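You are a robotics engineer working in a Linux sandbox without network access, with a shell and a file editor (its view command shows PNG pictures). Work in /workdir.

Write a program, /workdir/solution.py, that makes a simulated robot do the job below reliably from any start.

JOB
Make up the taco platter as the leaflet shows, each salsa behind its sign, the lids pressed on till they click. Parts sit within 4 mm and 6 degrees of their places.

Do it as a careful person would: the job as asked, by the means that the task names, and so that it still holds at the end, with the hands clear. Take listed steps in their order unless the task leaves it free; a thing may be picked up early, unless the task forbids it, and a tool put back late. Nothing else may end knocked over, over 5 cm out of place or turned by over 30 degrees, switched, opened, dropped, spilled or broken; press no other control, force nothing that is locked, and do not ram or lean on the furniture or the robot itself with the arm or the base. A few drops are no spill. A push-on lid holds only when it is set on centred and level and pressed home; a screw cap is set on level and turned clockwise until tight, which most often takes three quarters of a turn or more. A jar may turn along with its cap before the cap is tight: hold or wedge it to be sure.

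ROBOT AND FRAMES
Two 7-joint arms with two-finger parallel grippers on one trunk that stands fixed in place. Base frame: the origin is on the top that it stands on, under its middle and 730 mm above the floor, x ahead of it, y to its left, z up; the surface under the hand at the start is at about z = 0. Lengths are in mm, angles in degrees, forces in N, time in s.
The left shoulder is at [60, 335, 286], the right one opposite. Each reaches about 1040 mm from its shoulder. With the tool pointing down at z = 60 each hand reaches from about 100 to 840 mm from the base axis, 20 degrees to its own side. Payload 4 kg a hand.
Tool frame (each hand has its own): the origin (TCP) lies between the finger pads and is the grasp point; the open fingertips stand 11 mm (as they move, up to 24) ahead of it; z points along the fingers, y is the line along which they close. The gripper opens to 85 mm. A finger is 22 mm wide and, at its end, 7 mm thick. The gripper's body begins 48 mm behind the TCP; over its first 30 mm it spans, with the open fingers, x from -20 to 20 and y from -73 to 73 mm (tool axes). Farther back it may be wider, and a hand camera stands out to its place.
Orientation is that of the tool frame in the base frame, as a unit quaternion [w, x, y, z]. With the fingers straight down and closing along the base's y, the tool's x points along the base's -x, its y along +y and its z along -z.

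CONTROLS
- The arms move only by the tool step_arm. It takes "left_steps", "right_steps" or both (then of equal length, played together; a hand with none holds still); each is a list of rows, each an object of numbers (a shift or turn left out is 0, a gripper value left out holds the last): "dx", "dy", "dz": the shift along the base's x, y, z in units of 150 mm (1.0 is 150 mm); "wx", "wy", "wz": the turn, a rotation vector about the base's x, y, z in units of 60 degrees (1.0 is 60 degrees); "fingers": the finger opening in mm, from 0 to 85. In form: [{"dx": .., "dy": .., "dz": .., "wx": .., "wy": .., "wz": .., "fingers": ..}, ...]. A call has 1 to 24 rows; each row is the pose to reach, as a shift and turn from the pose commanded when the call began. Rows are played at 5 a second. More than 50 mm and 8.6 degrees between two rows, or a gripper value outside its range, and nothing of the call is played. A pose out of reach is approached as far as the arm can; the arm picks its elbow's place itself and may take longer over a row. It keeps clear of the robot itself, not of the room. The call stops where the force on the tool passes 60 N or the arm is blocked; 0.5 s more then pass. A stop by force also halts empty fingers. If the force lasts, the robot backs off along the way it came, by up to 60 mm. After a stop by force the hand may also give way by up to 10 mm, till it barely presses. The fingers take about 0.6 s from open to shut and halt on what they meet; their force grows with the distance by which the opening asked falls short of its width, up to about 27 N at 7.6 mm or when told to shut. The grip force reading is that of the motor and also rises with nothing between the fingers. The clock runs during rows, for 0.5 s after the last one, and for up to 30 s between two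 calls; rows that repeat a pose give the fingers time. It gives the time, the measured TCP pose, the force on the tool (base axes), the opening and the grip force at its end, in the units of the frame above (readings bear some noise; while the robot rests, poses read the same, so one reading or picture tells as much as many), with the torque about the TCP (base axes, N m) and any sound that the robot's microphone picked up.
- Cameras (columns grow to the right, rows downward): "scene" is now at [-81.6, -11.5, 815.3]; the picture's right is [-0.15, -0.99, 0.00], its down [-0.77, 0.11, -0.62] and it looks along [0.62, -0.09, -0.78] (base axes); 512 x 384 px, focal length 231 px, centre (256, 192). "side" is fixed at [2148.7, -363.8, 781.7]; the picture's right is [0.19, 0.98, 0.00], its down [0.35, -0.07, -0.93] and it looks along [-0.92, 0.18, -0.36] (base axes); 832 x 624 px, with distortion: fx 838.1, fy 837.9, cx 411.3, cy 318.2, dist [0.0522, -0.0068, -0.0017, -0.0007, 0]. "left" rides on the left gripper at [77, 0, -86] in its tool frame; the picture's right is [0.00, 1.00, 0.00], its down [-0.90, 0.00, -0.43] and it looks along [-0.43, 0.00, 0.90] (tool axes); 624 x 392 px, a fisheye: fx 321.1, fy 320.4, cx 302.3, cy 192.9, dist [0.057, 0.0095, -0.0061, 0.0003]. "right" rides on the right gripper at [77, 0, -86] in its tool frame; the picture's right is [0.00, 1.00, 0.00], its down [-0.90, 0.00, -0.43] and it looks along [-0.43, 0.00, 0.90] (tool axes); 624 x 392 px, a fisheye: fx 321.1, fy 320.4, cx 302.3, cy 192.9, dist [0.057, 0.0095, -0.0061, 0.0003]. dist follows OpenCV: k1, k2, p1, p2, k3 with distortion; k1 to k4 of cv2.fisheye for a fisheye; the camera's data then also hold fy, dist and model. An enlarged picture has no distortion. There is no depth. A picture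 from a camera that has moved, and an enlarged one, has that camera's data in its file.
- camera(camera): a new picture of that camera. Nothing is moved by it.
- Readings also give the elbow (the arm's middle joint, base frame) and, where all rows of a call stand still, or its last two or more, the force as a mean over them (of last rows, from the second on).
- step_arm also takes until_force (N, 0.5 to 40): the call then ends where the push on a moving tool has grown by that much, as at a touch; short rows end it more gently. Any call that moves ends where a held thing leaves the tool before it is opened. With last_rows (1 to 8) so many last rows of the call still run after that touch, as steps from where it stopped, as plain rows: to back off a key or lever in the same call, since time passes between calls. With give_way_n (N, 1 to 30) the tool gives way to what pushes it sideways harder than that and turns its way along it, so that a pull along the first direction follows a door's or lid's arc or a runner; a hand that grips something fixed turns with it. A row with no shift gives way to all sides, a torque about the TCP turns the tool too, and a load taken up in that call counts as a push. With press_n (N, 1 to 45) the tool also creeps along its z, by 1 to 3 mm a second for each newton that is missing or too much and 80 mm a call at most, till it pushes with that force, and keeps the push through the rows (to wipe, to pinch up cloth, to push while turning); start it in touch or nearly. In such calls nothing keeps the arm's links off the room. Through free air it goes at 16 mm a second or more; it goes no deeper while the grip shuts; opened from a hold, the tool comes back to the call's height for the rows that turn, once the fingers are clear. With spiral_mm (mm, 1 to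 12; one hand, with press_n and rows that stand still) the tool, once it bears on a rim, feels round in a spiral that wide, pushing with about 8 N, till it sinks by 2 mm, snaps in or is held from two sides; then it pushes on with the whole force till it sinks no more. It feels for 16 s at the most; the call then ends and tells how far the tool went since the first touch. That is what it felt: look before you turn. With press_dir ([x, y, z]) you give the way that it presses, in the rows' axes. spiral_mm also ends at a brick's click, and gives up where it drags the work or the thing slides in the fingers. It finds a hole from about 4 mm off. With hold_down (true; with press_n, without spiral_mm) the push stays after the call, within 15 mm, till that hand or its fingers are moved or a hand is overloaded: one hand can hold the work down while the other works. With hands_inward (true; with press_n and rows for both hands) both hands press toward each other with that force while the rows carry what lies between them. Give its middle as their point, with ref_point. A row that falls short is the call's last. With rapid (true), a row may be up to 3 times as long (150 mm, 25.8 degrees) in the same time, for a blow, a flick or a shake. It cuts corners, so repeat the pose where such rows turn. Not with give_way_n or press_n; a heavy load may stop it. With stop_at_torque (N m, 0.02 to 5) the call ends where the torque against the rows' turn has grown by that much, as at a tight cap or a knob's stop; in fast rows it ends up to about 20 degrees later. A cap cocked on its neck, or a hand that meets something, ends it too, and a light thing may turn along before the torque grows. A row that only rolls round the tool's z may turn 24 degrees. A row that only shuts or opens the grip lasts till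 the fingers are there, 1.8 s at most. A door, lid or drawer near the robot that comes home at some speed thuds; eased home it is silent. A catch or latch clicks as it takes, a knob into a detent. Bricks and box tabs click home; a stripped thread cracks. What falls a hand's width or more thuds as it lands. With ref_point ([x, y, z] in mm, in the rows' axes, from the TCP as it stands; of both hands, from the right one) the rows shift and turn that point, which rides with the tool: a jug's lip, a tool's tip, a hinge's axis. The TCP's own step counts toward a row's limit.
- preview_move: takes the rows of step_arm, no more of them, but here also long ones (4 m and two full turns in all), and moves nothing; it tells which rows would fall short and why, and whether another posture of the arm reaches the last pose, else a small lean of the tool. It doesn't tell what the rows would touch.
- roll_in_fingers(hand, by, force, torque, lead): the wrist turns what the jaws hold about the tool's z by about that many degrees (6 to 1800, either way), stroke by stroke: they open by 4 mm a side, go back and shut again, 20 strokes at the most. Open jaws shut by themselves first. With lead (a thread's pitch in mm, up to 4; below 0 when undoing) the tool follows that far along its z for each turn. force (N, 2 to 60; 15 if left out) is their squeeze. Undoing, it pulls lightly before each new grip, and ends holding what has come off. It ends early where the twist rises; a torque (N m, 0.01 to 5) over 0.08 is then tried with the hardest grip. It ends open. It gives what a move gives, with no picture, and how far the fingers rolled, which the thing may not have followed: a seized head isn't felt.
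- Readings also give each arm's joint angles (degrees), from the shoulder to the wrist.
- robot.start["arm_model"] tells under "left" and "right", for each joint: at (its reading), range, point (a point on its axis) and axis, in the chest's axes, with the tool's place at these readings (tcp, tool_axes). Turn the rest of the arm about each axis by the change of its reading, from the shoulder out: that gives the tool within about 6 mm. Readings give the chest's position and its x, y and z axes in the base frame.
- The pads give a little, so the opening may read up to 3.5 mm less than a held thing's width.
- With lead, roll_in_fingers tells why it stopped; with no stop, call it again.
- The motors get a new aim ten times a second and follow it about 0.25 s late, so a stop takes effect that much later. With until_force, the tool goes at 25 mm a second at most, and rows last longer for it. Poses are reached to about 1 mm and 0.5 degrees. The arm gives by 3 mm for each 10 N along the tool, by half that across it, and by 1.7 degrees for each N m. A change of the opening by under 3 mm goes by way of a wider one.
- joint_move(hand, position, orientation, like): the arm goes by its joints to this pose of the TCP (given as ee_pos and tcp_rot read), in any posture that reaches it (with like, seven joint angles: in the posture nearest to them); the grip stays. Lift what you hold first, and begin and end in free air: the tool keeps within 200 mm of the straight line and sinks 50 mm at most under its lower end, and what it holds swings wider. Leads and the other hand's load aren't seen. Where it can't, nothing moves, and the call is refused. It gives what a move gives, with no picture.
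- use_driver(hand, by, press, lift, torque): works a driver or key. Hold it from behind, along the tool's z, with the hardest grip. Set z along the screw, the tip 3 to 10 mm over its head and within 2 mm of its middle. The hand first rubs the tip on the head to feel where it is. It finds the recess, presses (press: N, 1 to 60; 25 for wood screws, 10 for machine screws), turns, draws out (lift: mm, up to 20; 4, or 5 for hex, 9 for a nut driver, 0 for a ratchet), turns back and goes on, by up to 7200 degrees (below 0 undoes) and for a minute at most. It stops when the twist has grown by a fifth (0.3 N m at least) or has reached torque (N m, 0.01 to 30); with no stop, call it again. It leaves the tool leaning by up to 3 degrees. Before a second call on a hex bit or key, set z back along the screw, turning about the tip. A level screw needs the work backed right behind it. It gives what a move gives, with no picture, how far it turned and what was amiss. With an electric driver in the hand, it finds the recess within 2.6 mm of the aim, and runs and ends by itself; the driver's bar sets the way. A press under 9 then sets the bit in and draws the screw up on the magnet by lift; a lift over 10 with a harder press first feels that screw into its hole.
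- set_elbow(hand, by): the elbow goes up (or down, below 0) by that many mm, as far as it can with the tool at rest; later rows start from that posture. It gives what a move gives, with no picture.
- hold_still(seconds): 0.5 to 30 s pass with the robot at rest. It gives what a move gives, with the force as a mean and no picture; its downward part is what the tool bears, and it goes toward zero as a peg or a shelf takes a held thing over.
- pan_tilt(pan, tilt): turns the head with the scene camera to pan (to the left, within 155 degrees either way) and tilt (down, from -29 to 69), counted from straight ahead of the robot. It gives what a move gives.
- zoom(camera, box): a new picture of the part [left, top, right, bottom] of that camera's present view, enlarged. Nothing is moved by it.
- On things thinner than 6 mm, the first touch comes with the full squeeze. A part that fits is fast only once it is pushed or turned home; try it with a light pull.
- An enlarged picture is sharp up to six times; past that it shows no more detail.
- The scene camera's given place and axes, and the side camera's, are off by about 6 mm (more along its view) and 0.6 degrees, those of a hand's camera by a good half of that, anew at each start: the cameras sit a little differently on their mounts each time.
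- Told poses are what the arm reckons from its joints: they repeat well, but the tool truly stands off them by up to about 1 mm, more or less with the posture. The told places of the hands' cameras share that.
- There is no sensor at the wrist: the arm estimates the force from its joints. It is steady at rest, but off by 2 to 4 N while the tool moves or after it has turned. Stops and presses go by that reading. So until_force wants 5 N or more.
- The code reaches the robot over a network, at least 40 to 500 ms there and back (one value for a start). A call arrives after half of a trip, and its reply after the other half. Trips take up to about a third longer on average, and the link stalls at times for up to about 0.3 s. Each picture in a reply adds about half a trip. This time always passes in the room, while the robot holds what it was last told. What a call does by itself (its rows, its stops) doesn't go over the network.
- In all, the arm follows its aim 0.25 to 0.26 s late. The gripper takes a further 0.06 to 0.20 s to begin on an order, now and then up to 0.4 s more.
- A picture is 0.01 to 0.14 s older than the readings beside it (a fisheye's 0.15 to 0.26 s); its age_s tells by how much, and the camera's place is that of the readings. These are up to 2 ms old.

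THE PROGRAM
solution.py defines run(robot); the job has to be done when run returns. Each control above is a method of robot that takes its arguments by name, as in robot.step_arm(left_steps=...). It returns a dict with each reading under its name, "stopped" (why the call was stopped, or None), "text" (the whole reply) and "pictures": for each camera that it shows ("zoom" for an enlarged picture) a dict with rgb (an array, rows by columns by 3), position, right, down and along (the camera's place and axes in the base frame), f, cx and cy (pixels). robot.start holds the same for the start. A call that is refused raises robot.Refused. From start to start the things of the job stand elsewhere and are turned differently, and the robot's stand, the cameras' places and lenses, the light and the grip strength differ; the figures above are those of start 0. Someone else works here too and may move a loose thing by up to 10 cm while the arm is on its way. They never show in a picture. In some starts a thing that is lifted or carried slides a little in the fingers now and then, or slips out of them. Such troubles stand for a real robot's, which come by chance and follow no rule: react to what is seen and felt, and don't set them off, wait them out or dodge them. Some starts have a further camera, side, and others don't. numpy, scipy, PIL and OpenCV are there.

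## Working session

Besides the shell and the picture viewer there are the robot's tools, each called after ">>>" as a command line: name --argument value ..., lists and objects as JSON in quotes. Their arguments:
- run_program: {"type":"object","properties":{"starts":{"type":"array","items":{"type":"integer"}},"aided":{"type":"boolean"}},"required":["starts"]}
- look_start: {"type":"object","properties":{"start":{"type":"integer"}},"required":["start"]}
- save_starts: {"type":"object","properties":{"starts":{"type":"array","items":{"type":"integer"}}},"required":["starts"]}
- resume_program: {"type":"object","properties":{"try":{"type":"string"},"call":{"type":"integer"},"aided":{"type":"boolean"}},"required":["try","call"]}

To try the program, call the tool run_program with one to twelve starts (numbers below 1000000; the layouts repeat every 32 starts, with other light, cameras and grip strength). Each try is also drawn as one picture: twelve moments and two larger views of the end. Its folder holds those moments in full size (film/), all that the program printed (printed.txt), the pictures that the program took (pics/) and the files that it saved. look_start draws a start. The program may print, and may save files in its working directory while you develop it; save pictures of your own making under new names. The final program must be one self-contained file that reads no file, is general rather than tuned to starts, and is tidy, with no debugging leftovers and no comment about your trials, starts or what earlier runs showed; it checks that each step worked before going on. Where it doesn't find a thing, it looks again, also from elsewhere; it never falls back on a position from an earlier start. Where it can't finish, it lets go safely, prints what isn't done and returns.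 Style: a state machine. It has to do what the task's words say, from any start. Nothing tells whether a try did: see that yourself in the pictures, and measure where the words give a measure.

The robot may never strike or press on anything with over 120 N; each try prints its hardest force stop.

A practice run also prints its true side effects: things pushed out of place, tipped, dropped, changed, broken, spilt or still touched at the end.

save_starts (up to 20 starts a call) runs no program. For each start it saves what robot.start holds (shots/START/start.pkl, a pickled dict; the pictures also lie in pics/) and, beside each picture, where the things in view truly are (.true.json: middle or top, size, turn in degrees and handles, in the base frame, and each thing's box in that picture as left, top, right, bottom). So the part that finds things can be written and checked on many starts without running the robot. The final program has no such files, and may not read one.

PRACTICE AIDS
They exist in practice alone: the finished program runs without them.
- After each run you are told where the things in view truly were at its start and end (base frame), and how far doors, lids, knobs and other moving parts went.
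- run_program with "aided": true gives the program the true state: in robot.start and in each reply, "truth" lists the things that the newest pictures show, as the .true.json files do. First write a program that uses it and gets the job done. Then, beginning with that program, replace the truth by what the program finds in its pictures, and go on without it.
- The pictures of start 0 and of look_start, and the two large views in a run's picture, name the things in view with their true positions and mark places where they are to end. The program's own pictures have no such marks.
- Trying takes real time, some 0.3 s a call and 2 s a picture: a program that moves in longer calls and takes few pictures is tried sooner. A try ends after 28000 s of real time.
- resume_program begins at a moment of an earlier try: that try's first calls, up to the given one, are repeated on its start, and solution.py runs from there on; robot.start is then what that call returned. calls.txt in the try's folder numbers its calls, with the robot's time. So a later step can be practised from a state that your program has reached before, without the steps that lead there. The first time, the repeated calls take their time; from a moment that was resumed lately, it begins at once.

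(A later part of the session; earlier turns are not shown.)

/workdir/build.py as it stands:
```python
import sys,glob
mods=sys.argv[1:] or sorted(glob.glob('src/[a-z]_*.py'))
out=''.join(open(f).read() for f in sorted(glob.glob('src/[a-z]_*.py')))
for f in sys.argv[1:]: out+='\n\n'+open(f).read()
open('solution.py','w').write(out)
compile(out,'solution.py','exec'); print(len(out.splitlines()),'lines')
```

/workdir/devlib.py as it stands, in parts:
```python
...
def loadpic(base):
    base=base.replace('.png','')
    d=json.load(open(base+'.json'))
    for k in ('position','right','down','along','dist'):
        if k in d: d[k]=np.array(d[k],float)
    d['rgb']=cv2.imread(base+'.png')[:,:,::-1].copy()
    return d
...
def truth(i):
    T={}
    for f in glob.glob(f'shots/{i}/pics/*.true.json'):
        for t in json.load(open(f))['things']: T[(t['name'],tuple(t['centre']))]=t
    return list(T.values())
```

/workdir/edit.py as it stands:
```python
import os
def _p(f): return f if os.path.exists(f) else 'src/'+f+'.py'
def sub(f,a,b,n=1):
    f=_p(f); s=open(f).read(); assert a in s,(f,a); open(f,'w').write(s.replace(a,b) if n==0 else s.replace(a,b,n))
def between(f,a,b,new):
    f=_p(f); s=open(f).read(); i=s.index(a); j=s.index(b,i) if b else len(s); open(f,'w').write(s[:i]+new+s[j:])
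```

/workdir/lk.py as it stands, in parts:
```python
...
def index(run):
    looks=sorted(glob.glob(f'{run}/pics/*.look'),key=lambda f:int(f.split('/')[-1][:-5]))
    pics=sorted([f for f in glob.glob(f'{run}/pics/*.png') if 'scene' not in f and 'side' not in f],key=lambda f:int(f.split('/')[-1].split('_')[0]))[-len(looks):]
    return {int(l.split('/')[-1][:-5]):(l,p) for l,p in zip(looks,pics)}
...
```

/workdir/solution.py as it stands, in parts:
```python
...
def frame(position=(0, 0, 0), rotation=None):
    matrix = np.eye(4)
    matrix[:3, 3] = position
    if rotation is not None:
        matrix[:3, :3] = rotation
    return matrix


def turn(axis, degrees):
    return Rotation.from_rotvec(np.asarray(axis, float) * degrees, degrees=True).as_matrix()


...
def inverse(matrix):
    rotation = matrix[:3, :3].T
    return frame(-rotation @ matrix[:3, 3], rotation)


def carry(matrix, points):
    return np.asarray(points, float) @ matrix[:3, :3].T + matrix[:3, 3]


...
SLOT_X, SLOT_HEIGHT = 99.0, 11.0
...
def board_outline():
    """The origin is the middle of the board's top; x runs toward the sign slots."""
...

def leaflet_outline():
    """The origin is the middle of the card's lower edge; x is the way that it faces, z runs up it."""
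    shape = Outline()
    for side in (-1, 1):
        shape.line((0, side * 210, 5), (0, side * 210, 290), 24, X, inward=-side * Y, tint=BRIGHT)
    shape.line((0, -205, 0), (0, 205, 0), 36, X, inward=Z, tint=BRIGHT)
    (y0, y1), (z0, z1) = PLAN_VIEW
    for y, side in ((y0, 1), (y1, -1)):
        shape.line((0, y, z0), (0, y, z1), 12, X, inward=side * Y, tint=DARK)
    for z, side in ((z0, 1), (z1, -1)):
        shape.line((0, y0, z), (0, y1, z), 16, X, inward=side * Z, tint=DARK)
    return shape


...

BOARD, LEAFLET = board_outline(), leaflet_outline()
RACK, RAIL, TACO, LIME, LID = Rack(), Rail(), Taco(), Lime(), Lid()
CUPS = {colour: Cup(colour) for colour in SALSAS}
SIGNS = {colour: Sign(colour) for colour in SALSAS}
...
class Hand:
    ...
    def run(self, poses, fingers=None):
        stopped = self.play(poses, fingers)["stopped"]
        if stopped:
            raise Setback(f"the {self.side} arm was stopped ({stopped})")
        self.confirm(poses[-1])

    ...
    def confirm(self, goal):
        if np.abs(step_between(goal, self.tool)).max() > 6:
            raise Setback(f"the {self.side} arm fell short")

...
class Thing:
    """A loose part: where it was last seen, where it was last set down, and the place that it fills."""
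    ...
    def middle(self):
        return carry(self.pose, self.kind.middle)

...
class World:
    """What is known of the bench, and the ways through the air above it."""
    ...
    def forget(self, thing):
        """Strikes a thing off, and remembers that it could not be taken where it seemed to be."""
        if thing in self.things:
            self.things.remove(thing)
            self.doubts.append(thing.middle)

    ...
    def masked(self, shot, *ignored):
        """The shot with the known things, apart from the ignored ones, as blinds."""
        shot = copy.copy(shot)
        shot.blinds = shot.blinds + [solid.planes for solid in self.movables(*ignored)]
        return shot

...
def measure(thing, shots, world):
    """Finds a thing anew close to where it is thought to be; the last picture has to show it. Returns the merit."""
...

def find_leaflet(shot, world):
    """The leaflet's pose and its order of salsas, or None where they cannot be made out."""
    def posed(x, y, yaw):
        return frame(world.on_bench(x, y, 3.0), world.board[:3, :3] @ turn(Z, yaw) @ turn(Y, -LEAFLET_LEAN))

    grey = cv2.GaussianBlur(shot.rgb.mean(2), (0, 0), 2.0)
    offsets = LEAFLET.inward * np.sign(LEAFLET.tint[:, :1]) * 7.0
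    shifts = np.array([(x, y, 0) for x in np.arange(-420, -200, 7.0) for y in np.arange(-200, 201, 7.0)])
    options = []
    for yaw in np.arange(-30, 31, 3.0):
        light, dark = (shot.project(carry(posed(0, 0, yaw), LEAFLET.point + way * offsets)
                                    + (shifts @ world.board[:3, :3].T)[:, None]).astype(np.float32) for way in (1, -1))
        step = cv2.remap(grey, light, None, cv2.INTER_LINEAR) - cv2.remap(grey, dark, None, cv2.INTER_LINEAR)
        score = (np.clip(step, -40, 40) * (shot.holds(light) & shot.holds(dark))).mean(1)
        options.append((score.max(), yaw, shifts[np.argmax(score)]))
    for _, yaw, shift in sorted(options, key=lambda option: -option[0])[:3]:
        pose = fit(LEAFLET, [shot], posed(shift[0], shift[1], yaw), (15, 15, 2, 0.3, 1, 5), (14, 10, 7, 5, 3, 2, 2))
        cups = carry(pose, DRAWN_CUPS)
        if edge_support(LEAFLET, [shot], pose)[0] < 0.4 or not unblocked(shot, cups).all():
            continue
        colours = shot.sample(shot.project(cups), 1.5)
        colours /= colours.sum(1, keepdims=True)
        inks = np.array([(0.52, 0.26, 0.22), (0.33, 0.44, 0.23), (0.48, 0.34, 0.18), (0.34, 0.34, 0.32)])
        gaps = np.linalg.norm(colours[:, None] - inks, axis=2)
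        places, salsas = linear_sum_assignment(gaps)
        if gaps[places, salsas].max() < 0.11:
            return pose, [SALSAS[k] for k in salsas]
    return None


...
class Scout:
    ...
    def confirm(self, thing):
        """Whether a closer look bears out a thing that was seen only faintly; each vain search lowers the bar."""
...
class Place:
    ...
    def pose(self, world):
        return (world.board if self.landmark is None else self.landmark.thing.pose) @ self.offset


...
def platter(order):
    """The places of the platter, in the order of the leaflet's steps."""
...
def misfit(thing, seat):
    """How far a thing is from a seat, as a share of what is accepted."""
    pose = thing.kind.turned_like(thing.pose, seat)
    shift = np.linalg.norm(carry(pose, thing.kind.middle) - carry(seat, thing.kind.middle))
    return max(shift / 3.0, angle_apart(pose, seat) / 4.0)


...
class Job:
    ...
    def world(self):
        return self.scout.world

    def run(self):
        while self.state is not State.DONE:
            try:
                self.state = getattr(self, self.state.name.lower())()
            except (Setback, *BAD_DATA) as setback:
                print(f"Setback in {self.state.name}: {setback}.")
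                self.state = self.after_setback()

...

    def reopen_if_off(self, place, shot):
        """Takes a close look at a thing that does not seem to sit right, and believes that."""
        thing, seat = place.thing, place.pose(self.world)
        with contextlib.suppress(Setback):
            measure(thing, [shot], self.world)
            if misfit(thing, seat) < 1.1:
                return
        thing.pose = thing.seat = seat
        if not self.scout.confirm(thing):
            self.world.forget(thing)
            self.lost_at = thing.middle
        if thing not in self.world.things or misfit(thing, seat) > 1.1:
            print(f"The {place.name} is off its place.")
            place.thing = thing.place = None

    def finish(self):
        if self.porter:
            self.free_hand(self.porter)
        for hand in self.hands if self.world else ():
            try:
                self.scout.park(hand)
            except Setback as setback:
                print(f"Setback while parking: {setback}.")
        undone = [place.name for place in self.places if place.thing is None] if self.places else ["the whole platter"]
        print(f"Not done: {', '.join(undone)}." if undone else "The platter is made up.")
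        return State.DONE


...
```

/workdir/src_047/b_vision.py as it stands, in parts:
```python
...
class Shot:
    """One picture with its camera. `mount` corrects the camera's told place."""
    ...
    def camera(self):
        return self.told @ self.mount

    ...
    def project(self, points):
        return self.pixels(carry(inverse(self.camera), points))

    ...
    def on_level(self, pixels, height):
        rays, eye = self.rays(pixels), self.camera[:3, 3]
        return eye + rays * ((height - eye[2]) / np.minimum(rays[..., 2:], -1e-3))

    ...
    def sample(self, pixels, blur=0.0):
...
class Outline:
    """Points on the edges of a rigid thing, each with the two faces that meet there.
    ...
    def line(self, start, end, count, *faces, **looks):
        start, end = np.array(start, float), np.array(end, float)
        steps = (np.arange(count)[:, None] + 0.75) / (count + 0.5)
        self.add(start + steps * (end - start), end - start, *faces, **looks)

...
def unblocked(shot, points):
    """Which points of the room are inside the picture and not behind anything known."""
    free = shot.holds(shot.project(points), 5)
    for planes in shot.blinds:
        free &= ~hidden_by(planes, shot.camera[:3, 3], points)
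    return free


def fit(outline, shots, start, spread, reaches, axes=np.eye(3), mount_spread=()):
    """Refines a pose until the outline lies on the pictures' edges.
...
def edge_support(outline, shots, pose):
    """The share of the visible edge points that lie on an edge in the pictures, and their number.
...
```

View /workdir/view/a.png

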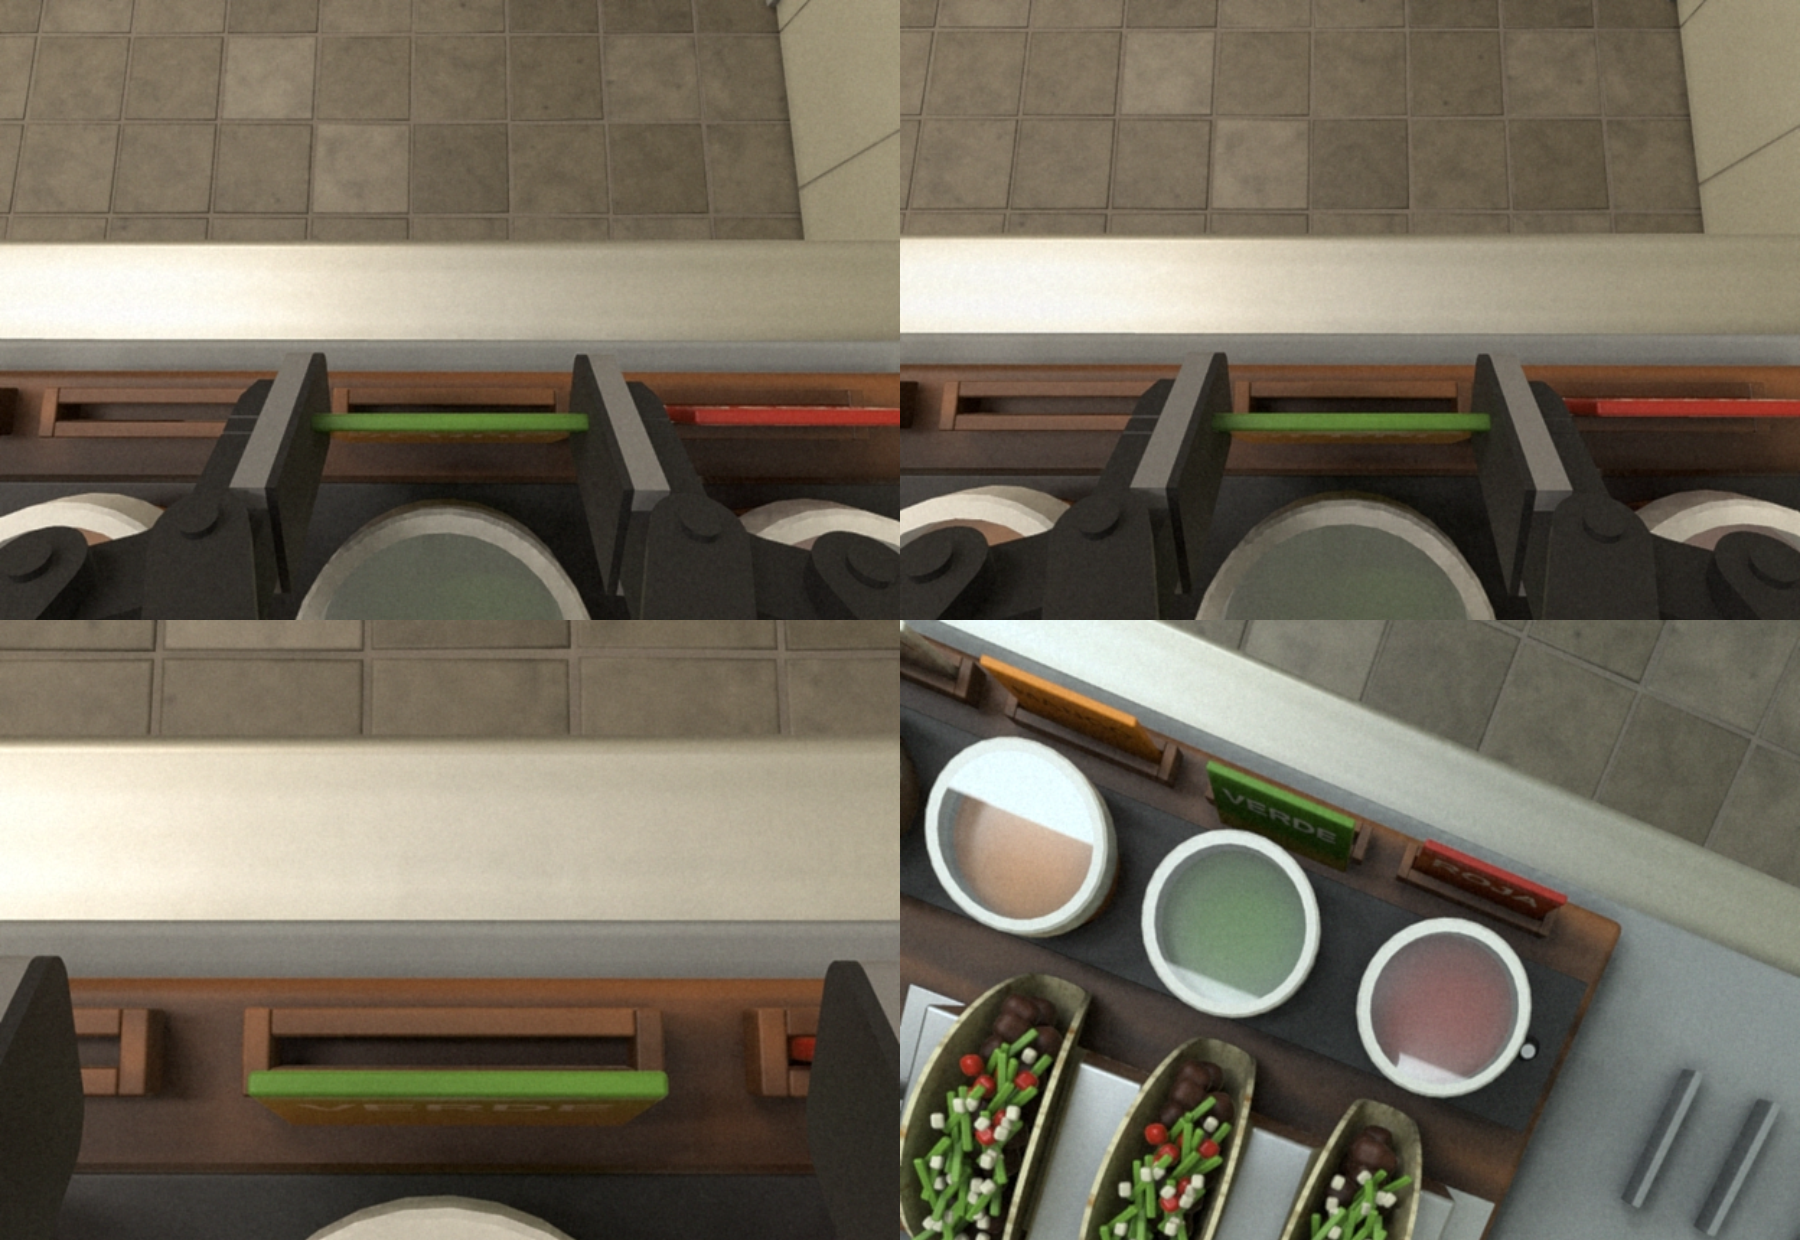

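```bash
cd /workdir; grep -n "def unblocked" -A12 src/b_vision.py; grep -n "^SLOT_X\|^STATIONS\|SLOT_HEIGHT =\|STATIONS =" src/*.py; cat > t195.py <<'EOF'
import sys,glob,os
os.environ['OMP_NUM_THREADS']='1'
from devlib import loadpic
import solution as S, numpy as np
from multiprocessing import Pool
def one(run):
    out=[]
    if 'made up' not in open(run+'/printed.txt').read(): return out
    fs=sorted(glob.glob(run+'/pics/*_zoom.png'),key=lambda f:int(f.split('/')[-1].split('_')[0]))[-2:]
    for f,yy in zip(fs,(-85,85)):
        shot=S.Shot(loadpic(f))
        c=shot.on_level(shot.size[None]/2.0,50.0)[0]
        best=None
        for bx in (565,615,665,715):
            for by in (-25,-75,-125,25):
                if abs(bx+15-c[0])<60 and abs(by+yy-c[1])<60:
                    b=S.fit(S.BOARD,[shot],S.frame((bx,by,S.BOARD_TOP)),(4,4,1,0.15,0.15,0.7),(6,5,4,3,2,1.5,1,0.8))
                    s=S.edge_support(S.BOARD,[shot],b)[0]
                    if best is None or s>best[0]: best=(s,b)
        if best is None or best[0]<0.2: out.append(f'{run} no board'); continue
        w=S.World(best[1]); pl=S.platter(['red','green','orange','white'])
        for p in pl[:15]:
            t=S.Thing(p.kind,p.pose(w)); p.thing,t.place=t,p; w.things.append(t)
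        m=w.masked(shot)
        for p in pl[15:]:
            seat=p.pose(w)
            if p.offset[1,3]*yy<0: continue
            eye=S.carry(S.inverse(seat),shot.camera[:3,3])
            def col(x,ys,z):
                P=S.carry(seat,np.array([(x,y,z) for y in ys],float)); ok=S.unblocked(m,P)
                return np.log(np.median(shot.sample(shot.project(P[ok])),axis=0)+8) if ok.sum()>=2 else np.full(3,np.nan)
            ys=np.arange(-18,19,3.)
            A=col(-4.3,ys,14); B=col(-1.5,ys,21)
            Cs=[col(-4.3,s*np.array([27.3,28,28.7]),14) for s in (-1,1)]
            d=lambda a,b: np.linalg.norm(a-b)
            out.append(f'{run[5:]} {p.name:12s} ang {np.degrees(np.arctan2(eye[0],eye[2]-14)):5.1f} AB {d(A,B):.2f} AC {d(A,Cs[0]):.2f} {d(A,Cs[1]):.2f} ratio {d(A,B)/max(min(d(A,Cs[0]),d(A,Cs[1])),0.01):.2f}')
    return out
if __name__=='__main__':
    with Pool(4) as P:
        r=sum(P.map(one,sorted(glob.glob('runs/04[4-7]_*'))),[])
    r=[l for l in r if 'ratio' in l]
    print(len(r))
    print('\n'.join(sorted(r,key=lambda l:float(l.split()[-1].replace('nan','99')))[:30]))
    print(np.percentile([float(l.split('ang')[1].split()[0]) for l in r],[0,10,25,50,75,90,100]))
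EOF
timeout 100 python t195.py
```

```text
224:def unblocked(shot, points):
225-    """Which points of the room are inside the picture and not behind anything known."""
226-    free = shot.holds(shot.project(points), 5)
227-    for planes in shot.blinds:
228-        free &= ~hidden_by(planes, shot.camera[:3, 3], points)
229-    return free
230-
231-
232-def fit(outline, shots, start, spread, reaches, axes=np.eye(3), mount_spread=()):
233-    """Refines a pose until the outline lies on the pictures' edges.
234-
235-    `spread` is how far it may stray from `start`: three shifts and three turns along `axes`. With a
236-    `mount_spread` the camera mount that the shots share is refined as well. The arm stands a little
src/c_parts.py:7:STATIONS = (-111.0, -37.0, 37.0, 111.0)
src/c_parts.py:12:SLOT_X, SLOT_HEIGHT = 99.0, 11.0
60
044_start175 white sign   ang -12.4 AB 0.05 AC 0.44 0.77 ratio 0.12
044_start170 white sign   ang  -1.5 AB 0.14 AC 0.34 0.83 ratio 0.41
047_start206 white sign   ang -11.7 AB 0.22 AC 0.42 0.67 ratio 0.52
046_start205 white sign   ang -11.6 AB 0.20 AC 0.38 0.71 ratio 0.53
046_start209 red sign     ang  -0.3 AB 0.10 AC 0.17 0.29 ratio 0.57
046_start209 green sign   ang  -0.3 AB 0.06 AC 0.09 0.09 ratio 0.62
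045_start166 white sign   ang -12.0 AB 0.30 AC 0.48 0.81 ratio 0.63
047_start195 white sign   ang -11.2 AB 0.38 AC 0.52 1.05 ratio 0.74
045_start161 white sign   ang -12.2 AB 0.21 AC 0.24 0.49 ratio 0.88
044_start175 green sign   ang  -1.3 AB 0.73 AC 1.26 0.63 ratio 1.16
046_start222 white sign   ang -11.8 AB 0.32 AC 0.27 0.46 ratio 1.18
046_start194 red sign     ang  -1.8 AB 0.11 AC 0.08 0.57 ratio 1.40
044_start165 red sign     ang  -0.2 AB 0.16 AC 0.30 0.11 ratio 1.55
047_start195 green sign   ang -11.3 AB 0.95 AC 0.44 0.70 ratio 2.19
044_start170 orange sign  ang  -1.5 AB 0.65 AC 0.27 0.48 ratio 2.38
045_start161 green sign   ang -12.1 AB 0.72 AC 0.29 0.57 ratio 2.49
044_start170 green sign   ang  -1.8 AB 0.48 AC 0.18 0.24 ratio 2.62
047_start195 orange sign  ang -11.2 AB 1.29 AC 0.47 0.90 ratio 2.77
047_start206 orange sign  ang -11.7 AB 1.24 AC 0.39 0.65 ratio 3.18
046_start205 orange sign  ang -11.6 AB 1.24 AC 0.35 0.50 ratio 3.51
047_start200 white sign   ang  -1.0 AB 0.72 AC 0.20 0.57 ratio 3.57
044_start175 orange sign  ang -12.4 AB 1.42 AC 0.40 0.65 ratio 3.58
044_start185 red sign     ang  -1.3 AB 0.89 AC 0.24 0.70 ratio 3.67
047_start200 green sign   ang  -1.1 AB 0.52 AC 0.13 0.17 ratio 3.89
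046_start194 green sign   ang  -1.8 AB 0.70 AC 1.17 0.18 ratio 3.92
047_start211 green sign   ang  -1.2 AB 0.48 AC 0.12 0.58 ratio 4.03
047_start200 orange sign  ang  -1.0 AB 1.07 AC 0.26 0.34 ratio 4.05
046_start194 white sign   ang  -1.3 AB 1.22 AC 0.30 0.46 ratio 4.09
045_start166 green sign   ang  -0.8 AB 0.64 AC 0.15 0.66 ratio 4.35
045_start166 red sign     ang  -0.8 AB 1.37 AC 0.31 0.58 ratio 4.47
Traceback (most recent call last):
  File "/workdir/t195.py", line 44, in <module>
    print(np.percentile([float(l.split('ang')[1].split()[0]) for l in r],[0,10,25,50,75,90,100]))
                         ~~~~~^^^^^^^^^^^^^^^^^^^^^^^^^^^^^^
ValueError: could not convert string to float: 'e'
```

```bash
cd /workdir; python - <<'EOF'
s=open('t195.py').read()
a=s.index("            A=col("); b=s.index("    return out\nif")
s=s[:a]+'''            H=S.SLOT_HEIGHT
            A=col(-4.3,ys,H); B=col(-1.5,ys,19); T=col(0,ys,44)
            Cs=[col(0,s*np.array([27.7,28.2,28.7]),H) for s in (-1,1)]
            ch=lambda a: np.array([a[0]-a[1],a[1]-a[2]])
            d=lambda a,b: np.linalg.norm(ch(a)-ch(b))
            e=S.Outline()
            for x,sd in ((-2.27,-1),): e.line((x,-23,H),(x,23,H),24,inward=sd*S.X,tint=0.0)
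            out.append(f'{run[5:]} {p.name:12s} angle {np.degrees(np.arctan2(eye[0],eye[2]-14)):5.1f} A {ch(A).round(2)} B {ch(B).round(2)} C {ch(Cs[0]).round(2)} {ch(Cs[1]).round(2)} AB {d(A,B):.2f} ratio {min(d(A,Cs[0]),d(A,Cs[1])):.2f}')
            P=np.array([[(x,y,H) for y in np.arange(-35,35,0.4)] for x in np.arange(14,-18,-0.4)])
            import cv2; cv2.imwrite(f'/tmp/sl_{run[5:]}_{p.name.split()[0]}.png',shot.sample(shot.project(S.carry(seat,P)))[:,:,::-1])
'''+s[b:]
s=s[:s.index("    print('\\n'.join")]+"    print('\\n'.join(sorted(r,key=lambda l:-float(l.split()[-1].replace('nan','99')))[:14]))\n"
open('t195.py','w').write(s)
EOF
rm -f /tmp/sl_*; timeout 100 python t195.py; python - <<'EOF'
import glob,cv2,numpy as np
fs=sorted(glob.glob('/tmp/sl_*.png')); ims=[]
for f in fs:
    i=cv2.imread(f); i=cv2.resize(i,None,fx=1.3,fy=1.3); cv2.putText(i,f[17:-4],(2,12),0,0.4,(0,255,255),1); ims.append(i)
ims+=[ims[0]*0]*(-len(ims)%8)
cv2.imwrite('view/a.png',np.vstack([np.hstack(ims[k:k+8]) for k in range(0,len(ims),8)]))
EOF
```

```text
60
047_start211 orange sign  angle -12.6 A [0.4  0.77] B [-0.03  0.01] C [-0.03  0.01] [-0.02 -0.01] AB 0.87 ratio 0.88
044_start175 green sign   angle  -1.3 A [-0.19  0.65] B [0.2 0.4] C [0.43 0.23] [0.26 0.12] AB 0.46 ratio 0.69
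046_start194 green sign   angle  -1.8 A [-0.24  0.61] B [0.23 0.2 ] C [0.25 0.18] [0.28 0.24] AB 0.62 ratio 0.64
044_start175 red sign     angle  -1.3 A [0.95 0.14] B [0.59 0.25] C [0.4 0.2] [0.39 0.29] AB 0.38 ratio 0.56
046_start194 red sign     angle  -1.8 A [0.81 0.22] B [0.76 0.2 ] C [0.32 0.24] [0.29 0.28] AB 0.06 ratio 0.49
047_start195 green sign   angle -11.3 A [-0.17  0.4 ] B [-0.47  1.15] C [0.16 0.13] [0.06 0.19] AB 0.81 ratio 0.31
045_start172 red sign     angle  -0.7 A [0.24 0.19] B [0.66 0.31] C [0.48 0.23] [0.53 0.2 ] AB 0.44 ratio 0.24
047_start200 green sign   angle  -1.1 A [0.15 0.15] B [-0.2   0.67] C [0.13 0.37] [-0.13  0.51] AB 0.62 ratio 0.21
044_start170 orange sign  angle  -1.5 A [0.19 0.12] B [0.44 0.5 ] C [0.48 0.88] [0.32 0.28] AB 0.45 ratio 0.20
047_start200 orange sign  angle  -1.0 A [0.07 0.11] B [0.39 0.7 ] C [0.38 0.82] [0.23 0.22] AB 0.67 ratio 0.20
044_start165 orange sign  angle  -0.5 A [0.17 0.17] B [0.51 0.91] C [0.43 0.82] [0.3 0.3] AB 0.82 ratio 0.19
044_start185 red sign     angle  -1.3 A [0.28 0.2 ] B [0.54 0.32] C [0.97 0.26] [0.38 0.33] AB 0.29 ratio 0.17
046_start194 orange sign  angle  -1.3 A [0.15 0.11] B [0.35 0.29] C [0.32 0.34] [0.27 0.22] AB 0.26 ratio 0.17
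046_start222 orange sign  angle -11.8 A [0.27 0.2 ] B [0.65 1.04] C [0.37 0.33] [0.37 0.33] AB 0.92 ratio 0.17
[ WARN:0@0.976] global loadsave.cpp:1063 imwrite_ Unsupported depth image for selected encoder is fallbacked to CV_8U.
[ WARN:0@1.234] global loadsave.cpp:1063 imwrite_ Unsupported depth image for selected encoder is fallbacked to CV_8U.
[ WARN:0@1.634] global loadsave.cpp:1063 imwrite_ Unsupported depth image for selected encoder is fallbacked to CV_8U.
[ WARN:0@2.264] global loadsave.cpp:1063 imwrite_ Unsupported depth image for selected encoder is fallbacked to CV_8U.
```

View /workdir/view/a.png

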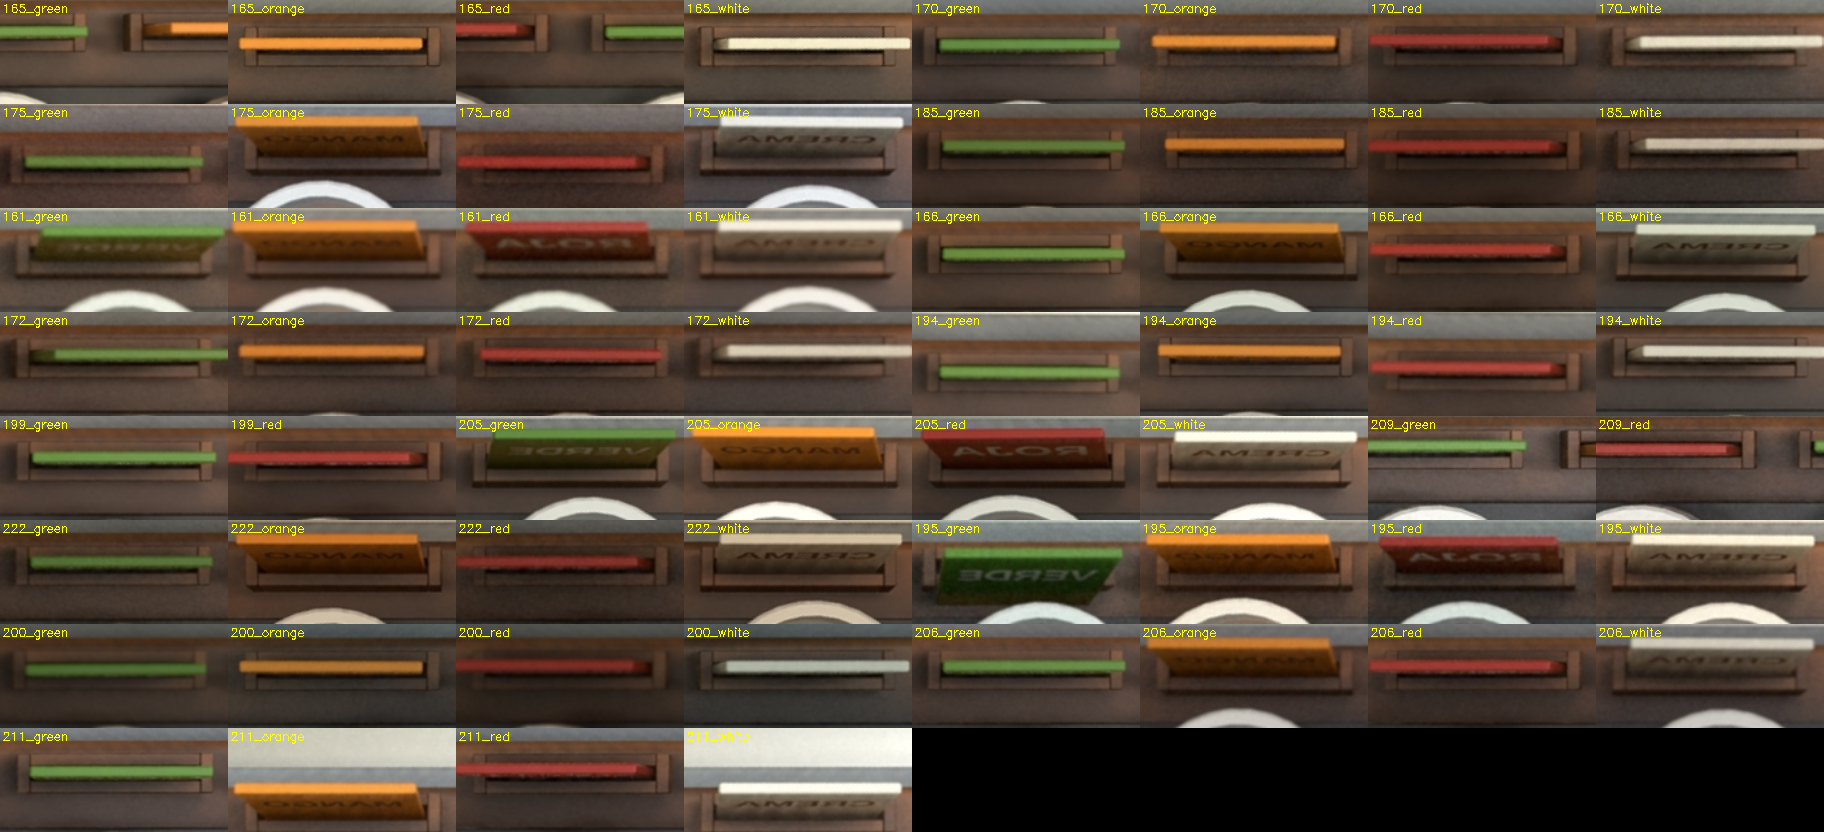

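```bash
cd /workdir; cat > t195b.py <<'EOF'
import sys,glob,os
os.environ['OMP_NUM_THREADS']='1'
from devlib import loadpic
import solution as S, numpy as np
from multiprocessing import Pool
def board_of(run):
    n=int(run.split('start')[1])%32
    from devlib import truth
    for t in truth(n):
        if 'board' in t['name']: return t['centre']
def one(run):
    out=[]
    if 'made up' not in open(run+'/printed.txt').read(): return out
    fs=sorted(glob.glob(run+'/pics/*_zoom.png'),key=lambda f:int(f.split('/')[-1].split('_')[0]))[-2:]
    c=board_of(run)
    if c is None: return [run+' none']
    for f,yy in zip(fs,(-85,85)):
        shot=S.Shot(loadpic(f))
        w=S.World(S.frame((c[0],c[1],S.BOARD_TOP))); pl=S.platter(['red','green','orange','white'])
        for p in pl:
            t=S.Thing(p.kind,p.pose(w)); t.seat=t.pose; p.thing,t.place=t,p; w.things.append(t)
        b=S.fit(S.BOARD,[w.masked(shot)],w.board,(4,4,1,0.3,0.3,0.7),(6,5,4,3,2,1.5,1,0.8))
        b=S.fit(S.BOARD,[w.masked(shot)],b,(2,2,0.7,0.15,0.15,0.5),(3,2,1.5,1,0.8))
        sup=S.edge_support(S.BOARD,[w.masked(shot)],b)[0]
        shot.told=w.board@S.inverse(b)@shot.told
        for p in pl[15:]:
            seat=p.pose(w); t=p.thing
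            if p.offset[1,3]*yy<0: continue
            eye=S.carry(S.inverse(seat),shot.camera[:3,3])
            try: S.measure(t,[shot],w)
            except S.Setback: pass
            top=S.carry(S.inverse(seat),S.carry(t.pose,(0,0,44)))
            m=w.masked(shot); H=S.SLOT_HEIGHT; r=[]
            for xs in ((-2.27,),(-6.13,),(-2.27,-6.13),(2.27,6.13)):
                e=S.Outline()
                for x in xs: e.line((x,-22,H),(x,22,H),24,inward=S.X*(-1 if x in(-2.27,6.13) else 1),tint=0.0)
                e.finish() if hasattr(e,'finish') else None
                q=S.fit(e,[m],seat,(0.5,0.1,0.1,0.01,0.01,0.3),(1.5,1))
                r.append(S.edge_support(e,[m],q))
            out.append(f'{run[5:]} {p.name:12s} sup {sup:.2f} angle {np.degrees(np.arctan2(eye[0],eye[2]-14)):5.1f} top {top.round(1)} misfit {S.misfit(t,seat):.2f} '+' '.join(f'{a:.2f}/{n}' for a,n in r)+f' {r[2][0]:.2f}')
    return out
if __name__=='__main__':
    with Pool(4) as P:
        r=sum(P.map(one,sorted(glob.glob('runs/04[4-7]_*'))),[])
    print(len(r),[l for l in r if 'none' in l]); r=[l for l in r if 'sup' in l]
    print('\n'.join(sorted(r,key=lambda l:float(l.split()[-1]))[:22]))
    print(); print('\n'.join(sorted(r,key=lambda l:-abs(float(l.split('[')[1].split()[0])))[:8]))
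EOF
grep -n "^class Outline" -A75 src/b_vision.py; timeout 200 python t195b.py
```

```text
88:class Outline:
89-    """Points on the edges of a rigid thing, each with the two faces that meet there.
90-
91-    A `tint` is a colour weighting that is greater on the `inward` side of the edge; without one any
92-    contrast counts. An edge shows while EITHER face is toward the eye, or as its `rule` says: while
93-    BOTH are, or just ONE as on a silhouette. It can be counted on only while the line of sight is at
94-    least `faint` degrees off the thing's z.
95-    """
96-    FIELDS = ("point", "along", "face_a", "face_b", "inward", "tint", "rule", "faint")
97-
98-    def __init__(self):
99-        for name in self.FIELDS:
100-            setattr(self, name, np.zeros((0, 3)))
101-        self.solids, self.patches, self.origin = [], [], np.eye(4)
102-
103-    def add(self, point, along, face_a=Z, face_b=None, inward=0.0, tint=0.0, rule=EITHER, faint=0.0):
104-        face_b = face_a if face_b is None else face_b
105-        for name, value in zip(self.FIELDS, (point, unit(along), face_a, face_b, inward, tint, rule, faint)):
106-            setattr(self, name, np.vstack([getattr(self, name), np.broadcast_to(value, np.shape(point))]))
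107-
108-    def line(self, start, end, count, *faces, **looks):
109-        start, end = np.array(start, float), np.array(end, float)
110-        steps = (np.arange(count)[:, None] + 0.75) / (count + 0.5)
111-        self.add(start + steps * (end - start), end - start, *faces, **looks)
112-
113-    def circle(self, centre, radius, count, face=Z, wall=None, inward=(-1, 0), **looks):
114-        """A level circle; `wall`, the normal of the second face at it, and `inward` are (radial, upward)."""
115-        out = spokes(count)
116-        wall = None if wall is None else wall[0] * out + wall[1] * Z
117-        self.add(centre + radius * out, np.cross(Z, out), face, wall, inward[0] * out + inward[1] * Z, **looks)
118-
119-    def lathe(self, profile, centre=(0, 0, 0), sides=48, **looks):
120-        """The silhouette of a body of revolution; the profile runs upward as (radius, height)."""
121-        out, half = spokes(sides), 180.0 / sides
122-        for (r0, z0), (r1, z1) in zip(profile, profile[1:]):
123-            normal = unit((z1 - z0) * out - (r1 - r0) * Z)
124-            self.add(centre + (r0 + r1) / 2 * out + (z0 + z1) / 2 * Z, (r1 - r0) * out + (z1 - z0) * Z,
125-                     normal @ turn(Z, half), normal @ turn(Z, -half), inward=-normal, rule=ONE, **looks)
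126-
127-    def girdles(self, profile, **looks):
128-        """The silhouette of a body of revolution where it runs along the lower corners of the profile."""
129-        out = spokes(40)
130-        faces = [unit((z1 - z0) * out - (r1 - r0) * Z) for (r0, z0), (r1, z1) in zip(profile, profile[1:])]
131-        for (radius, height), below, above in zip(profile, [-Z] + faces, faces):
132-            self.add(radius * out + height * Z, np.cross(Z, out), below, above, inward=-unit(below + above), rule=ONE, **looks)
133-
134-    def solid(self, corners):
135-        self.solids.append(hull_planes(np.array(corners, float)))
136-
137-    def patch(self, points, face, colour):
138-        """Points of a face that should show in the named colour: the shorter its normal, the more squarely it must be seen.
139-
140-        A normal of zero shows from all sides.
141-        """
142-        self.patches.append((np.array(points, float), np.array(face, float), colour))
143-
144-    def coloured(self, eye):
145-        """The points of each patch that face an eye given in the thing's own frame, with their colour."""
146-        return [(points[unit(eye - points) @ face >= 0.15 * face.any()], colour) for points, face, colour in self.patches]
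147-
148-    def move(self, matrix):
149-        self.point, self.origin = carry(matrix, self.point), matrix
150-        for name in ("along", "face_a", "face_b", "inward"):
151-            setattr(self, name, getattr(self, name) @ matrix[:3, :3].T)
152-        self.solids = [planes @ inverse(matrix) for planes in self.solids]
153-        self.patches = [(carry(matrix, points), matrix[:3, :3] @ face, colour) for points, face, colour in self.patches]
154-
155-    def squashed(self, factor):
156-        """The same outline, narrower along y."""
157-        shape = copy.copy(self)
158-        shape.point = self.point * (1, factor, 1)
159-        return shape
160-
161-    def distinct(self, eye, index):
162-        return abs(unit(eye - self.origin[:3, 3]) @ self.origin[:3, 2]) <= np.cos(np.radians(self.faint[index, 0]))
163-
72 []
047_start195 green sign   sup 0.47 angle -11.4 top [-2.1 -1.6 39.4] misfit 1.86 0.00/0 0.00/24 0.00/24 0.97/24 0.00
046_start194 green sign   sup 0.36 angle  -1.8 top [-4.2 -1.5 41.2] misfit 1.60 0.00/0 0.98/24 0.04/24 0.85/48 0.04
044_start180 green sign   sup 0.26 angle -11.1 top [ 8.8  0.1 44. ] misfit 2.93 0.33/24 0.30/24 0.26/48 0.97/48 0.26
044_start180 red sign     sup 0.26 angle -11.1 top [ 9.   0.2 43.1] misfit 2.92 0.34/24 0.34/24 0.28/48 0.00/0 0.28
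044_start185 orange sign  sup 0.63 angle  -1.3 top [ 0.6  0.5 41.6] misfit 0.89 0.91/24 0.83/24 0.42/48 0.23/24 0.42
047_start200 red sign     sup 0.45 angle  -1.0 top [ 0.7 -0.2 44. ] misfit 0.23 0.89/24 0.67/24 0.49/48 0.68/24 0.49
044_start170 white sign   sup 0.71 angle  -1.5 top [ 0.2 -0.3 44. ] misfit 0.11 0.92/24 0.91/24 0.50/48 0.40/24 0.50
044_start180 white sign   sup 0.36 angle  -1.0 top [ 0.8  2.1 41.7] misfit 1.42 0.96/24 0.95/24 0.50/48 0.38/24 0.50
045_start172 white sign   sup 0.70 angle  -2.0 top [ 0.4 -0.2 44. ] misfit 0.12 0.83/24 0.91/24 0.50/48 0.18/24 0.50
046_start194 white sign   sup 0.79 angle  -1.4 top [ 0.9  0.4 44. ] misfit 0.31 0.95/24 0.94/24 0.50/48 0.61/24 0.50
044_start185 white sign   sup 0.63 angle  -1.3 top [ 0.3  0.1 44. ] misfit 0.09 0.92/24 0.92/24 0.51/48 0.42/24 0.51
045_start172 orange sign  sup 0.70 angle  -2.0 top [ 0.2 -0.3 44. ] misfit 0.11 0.93/24 0.81/24 0.51/48 0.11/24 0.51
046_start222 red sign     sup 0.75 angle  -0.8 top [ 0.8  0.1 44. ] misfit 0.26 0.94/24 0.78/24 0.51/48 0.75/24 0.51
044_start185 green sign   sup 0.68 angle  -1.0 top [ 0.7  0.  44. ] misfit 0.24 0.94/24 0.85/24 0.52/48 0.33/24 0.52
047_start195 white sign   sup 0.66 angle -11.3 top [ 0.5 -0.1 44. ] misfit 0.19 0.17/24 0.97/24 0.52/48 0.00/0 0.52
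044_start165 red sign     sup 0.50 angle  -0.9 top [ 0.9 -2.2 42.4] misfit 1.21 0.97/24 0.83/24 0.53/48 0.84/24 0.53
045_start172 green sign   sup 0.64 angle  -0.6 top [ 0.8  0.2 44. ] misfit 0.27 0.97/24 0.88/24 0.53/48 0.66/24 0.53
044_start160 red sign     sup 0.73 angle  -1.0 top [ 0.7  0.8 44. ] misfit 0.30 0.96/24 0.82/24 0.54/48 0.86/24 0.54
046_start199 green sign   sup 0.78 angle  -1.0 top [ 0.7  0.6 44. ] misfit 0.23 0.97/24 0.90/24 0.55/48 0.51/24 0.55
046_start199 orange sign  sup 0.23 angle -11.6 top [ 6.8 -5.7 44. ] misfit 2.97 0.94/24 0.14/24 0.55/48 0.01/25 0.55
044_start170 red sign     sup 0.35 angle  -1.8 top [ 0.5  1.2 44. ] misfit 0.40 0.94/24 0.85/24 0.56/48 0.86/24 0.56
045_start172 red sign     sup 0.64 angle  -0.6 top [ 0.9  0.3 44. ] misfit 0.29 0.95/24 0.83/24 0.56/48 0.85/33 0.56

047_start211 orange sign  sup 0.20 angle -12.7 top [-11.4   0.4  44. ] misfit 3.80 0.99/24 0.00/0 0.99/24 0.50/48 0.99
047_start211 white sign   sup 0.20 angle -12.7 top [-11.4  -0.   44. ] misfit 3.79 1.00/24 0.00/0 1.00/24 0.56/48 1.00
044_start180 red sign     sup 0.26 angle -11.1 top [ 9.   0.2 43.1] misfit 2.92 0.34/24 0.34/24 0.28/48 0.00/0 0.28
044_start180 green sign   sup 0.26 angle -11.1 top [ 8.8  0.1 44. ] misfit 2.93 0.33/24 0.30/24 0.26/48 0.97/48 0.26
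046_start199 orange sign  sup 0.23 angle -11.6 top [ 6.8 -5.7 44. ] misfit 2.97 0.94/24 0.14/24 0.55/48 0.01/25 0.55
046_start199 white sign   sup 0.23 angle -11.6 top [ 6.5 -5.  44.9] misfit 6.47 0.95/24 0.20/24 0.57/48 0.42/48 0.57
044_start175 red sign     sup 0.50 angle  -1.3 top [-4.2 -0.2 43.8] misfit 1.34 0.00/0 0.99/24 0.99/24 0.83/48 0.99
045_start166 green sign   sup 0.33 angle  -1.6 top [-4.2 -0.5 43.8] misfit 1.37 0.00/0 0.98/24 0.98/24 0.83/48 0.98
```

```bash
cd /workdir; cat > ed11.py <<'EOF'
from edit import *
sub('c_parts','''def leaflet_outline():''','''def slot_wall_outline():
    """The outer top edge of a slot's wall on the cups' side, in the frame of the sign's seat."""
    shape = Outline()
    shape.line((-6.13, -22, SLOT_HEIGHT), (-6.13, 22, SLOT_HEIGHT), 24, inward=X)
    return shape


def leaflet_outline():''')
sub('c_parts','''BOARD, LEAFLET = board_outline(), leaflet_outline()
''','''BOARD, SLOT_WALL, LEAFLET = board_outline(), slot_wall_outline(), leaflet_outline()
AGAINST_SLOT = frame((-8.7, 0, 0), turn(Y, 5.5))
''')
sub('e_world','''def find_leaflet(shot, world):''','''def slot_hidden(seat, shot, world):
    """Whether a slot's wall is missing from a clear view of the board, as when the sign leans on it from outside."""
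    shots = [world.masked(shot)]
    support, count = edge_support(SLOT_WALL, shots, fit(SLOT_WALL, shots, seat, (0.5, 0.1, 0.1, 0.01, 0.01, 0.3), (1.5, 1)))
    return count >= 12 and support < 0.15 and edge_support(BOARD, shots, world.board)[0] > 0.35


def find_leaflet(shot, world):''')
between('i_job','    def reopen_if_off(self, place, shot):','    def finish(self):','''    def reopen_if_off(self, place, shot):
        thing, seat = place.thing, place.pose(self.world)
        if thing.kind in SIGNS.values() and slot_hidden(seat, shot, self.world):
            thing.pose = thing.seat = seat @ AGAINST_SLOT
        elif self.sits_right(thing, seat, shot):
            return
        print(f"The {place.name} is off its place.")
        place.thing = thing.place = None

    def sits_right(self, thing, seat, shot):
        """Takes a close look at a thing that does not seem to sit right, and believes that."""
        with contextlib.suppress(Setback):
            measure(thing, [shot], self.world)
            if misfit(thing, seat) < 1.1:
                return True
        thing.pose = thing.seat = seat
        if not self.scout.confirm(thing):
            self.world.forget(thing)
            self.lost_at = thing.middle
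        return thing in self.world.things and misfit(thing, seat) <= 1.1

''')
EOF
python ed11.py; python build.py
python - <<'EOF'
s=open('t195b.py').read()
a=s.index("            eye=S.carry"); b=s.index("    return out\nif")
s=s[:a]+'''            out.append(f'{run[5:]} {p.name:12s} sup {sup:.2f} {S.slot_hidden(seat,shot,w)}')
            if S.slot_hidden(seat,shot,w):
                t.pose=t.seat=seat@S.AGAINST_SLOT
                out.append(f'   True misfit {S.misfit(t,seat):.2f} middle {t.middle.round(1)}')
                m=S.measure(t,[shot],w); out.append(f'   True measured {m:.2f} foot {S.carry(S.inverse(seat),t.pose[:3,3]).round(1)} top {S.carry(S.inverse(seat)@t.pose,(0,0,44)).round(1)}')
'''+s[b:]
s=s[:s.index("    print(len(r)")].replace("04[4-7]_*","04[0-7]_*")+"    print(len(r)); print('\\n'.join(l for l in r if 'True' in l))\n"
open('t195c.py','w').write(s)
EOF
timeout 200 python t195c.py; python -m pyflakes solution.py 2>/dev/null | head
```

```text
2447 lines
146
047_start195 green sign   sup 0.47 True
   True misfit 2.20 middle [ 807.4 -112.    49.9]
   True measured 0.43 foot [-7.1 -1.8 -3.3] top [-2.3 -1.8 40.4]
```

```bash
cd /workdir; cp solution.py final_048.py; rm -rf src_048; cp -r src src_048
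```

```text
(no output)
```

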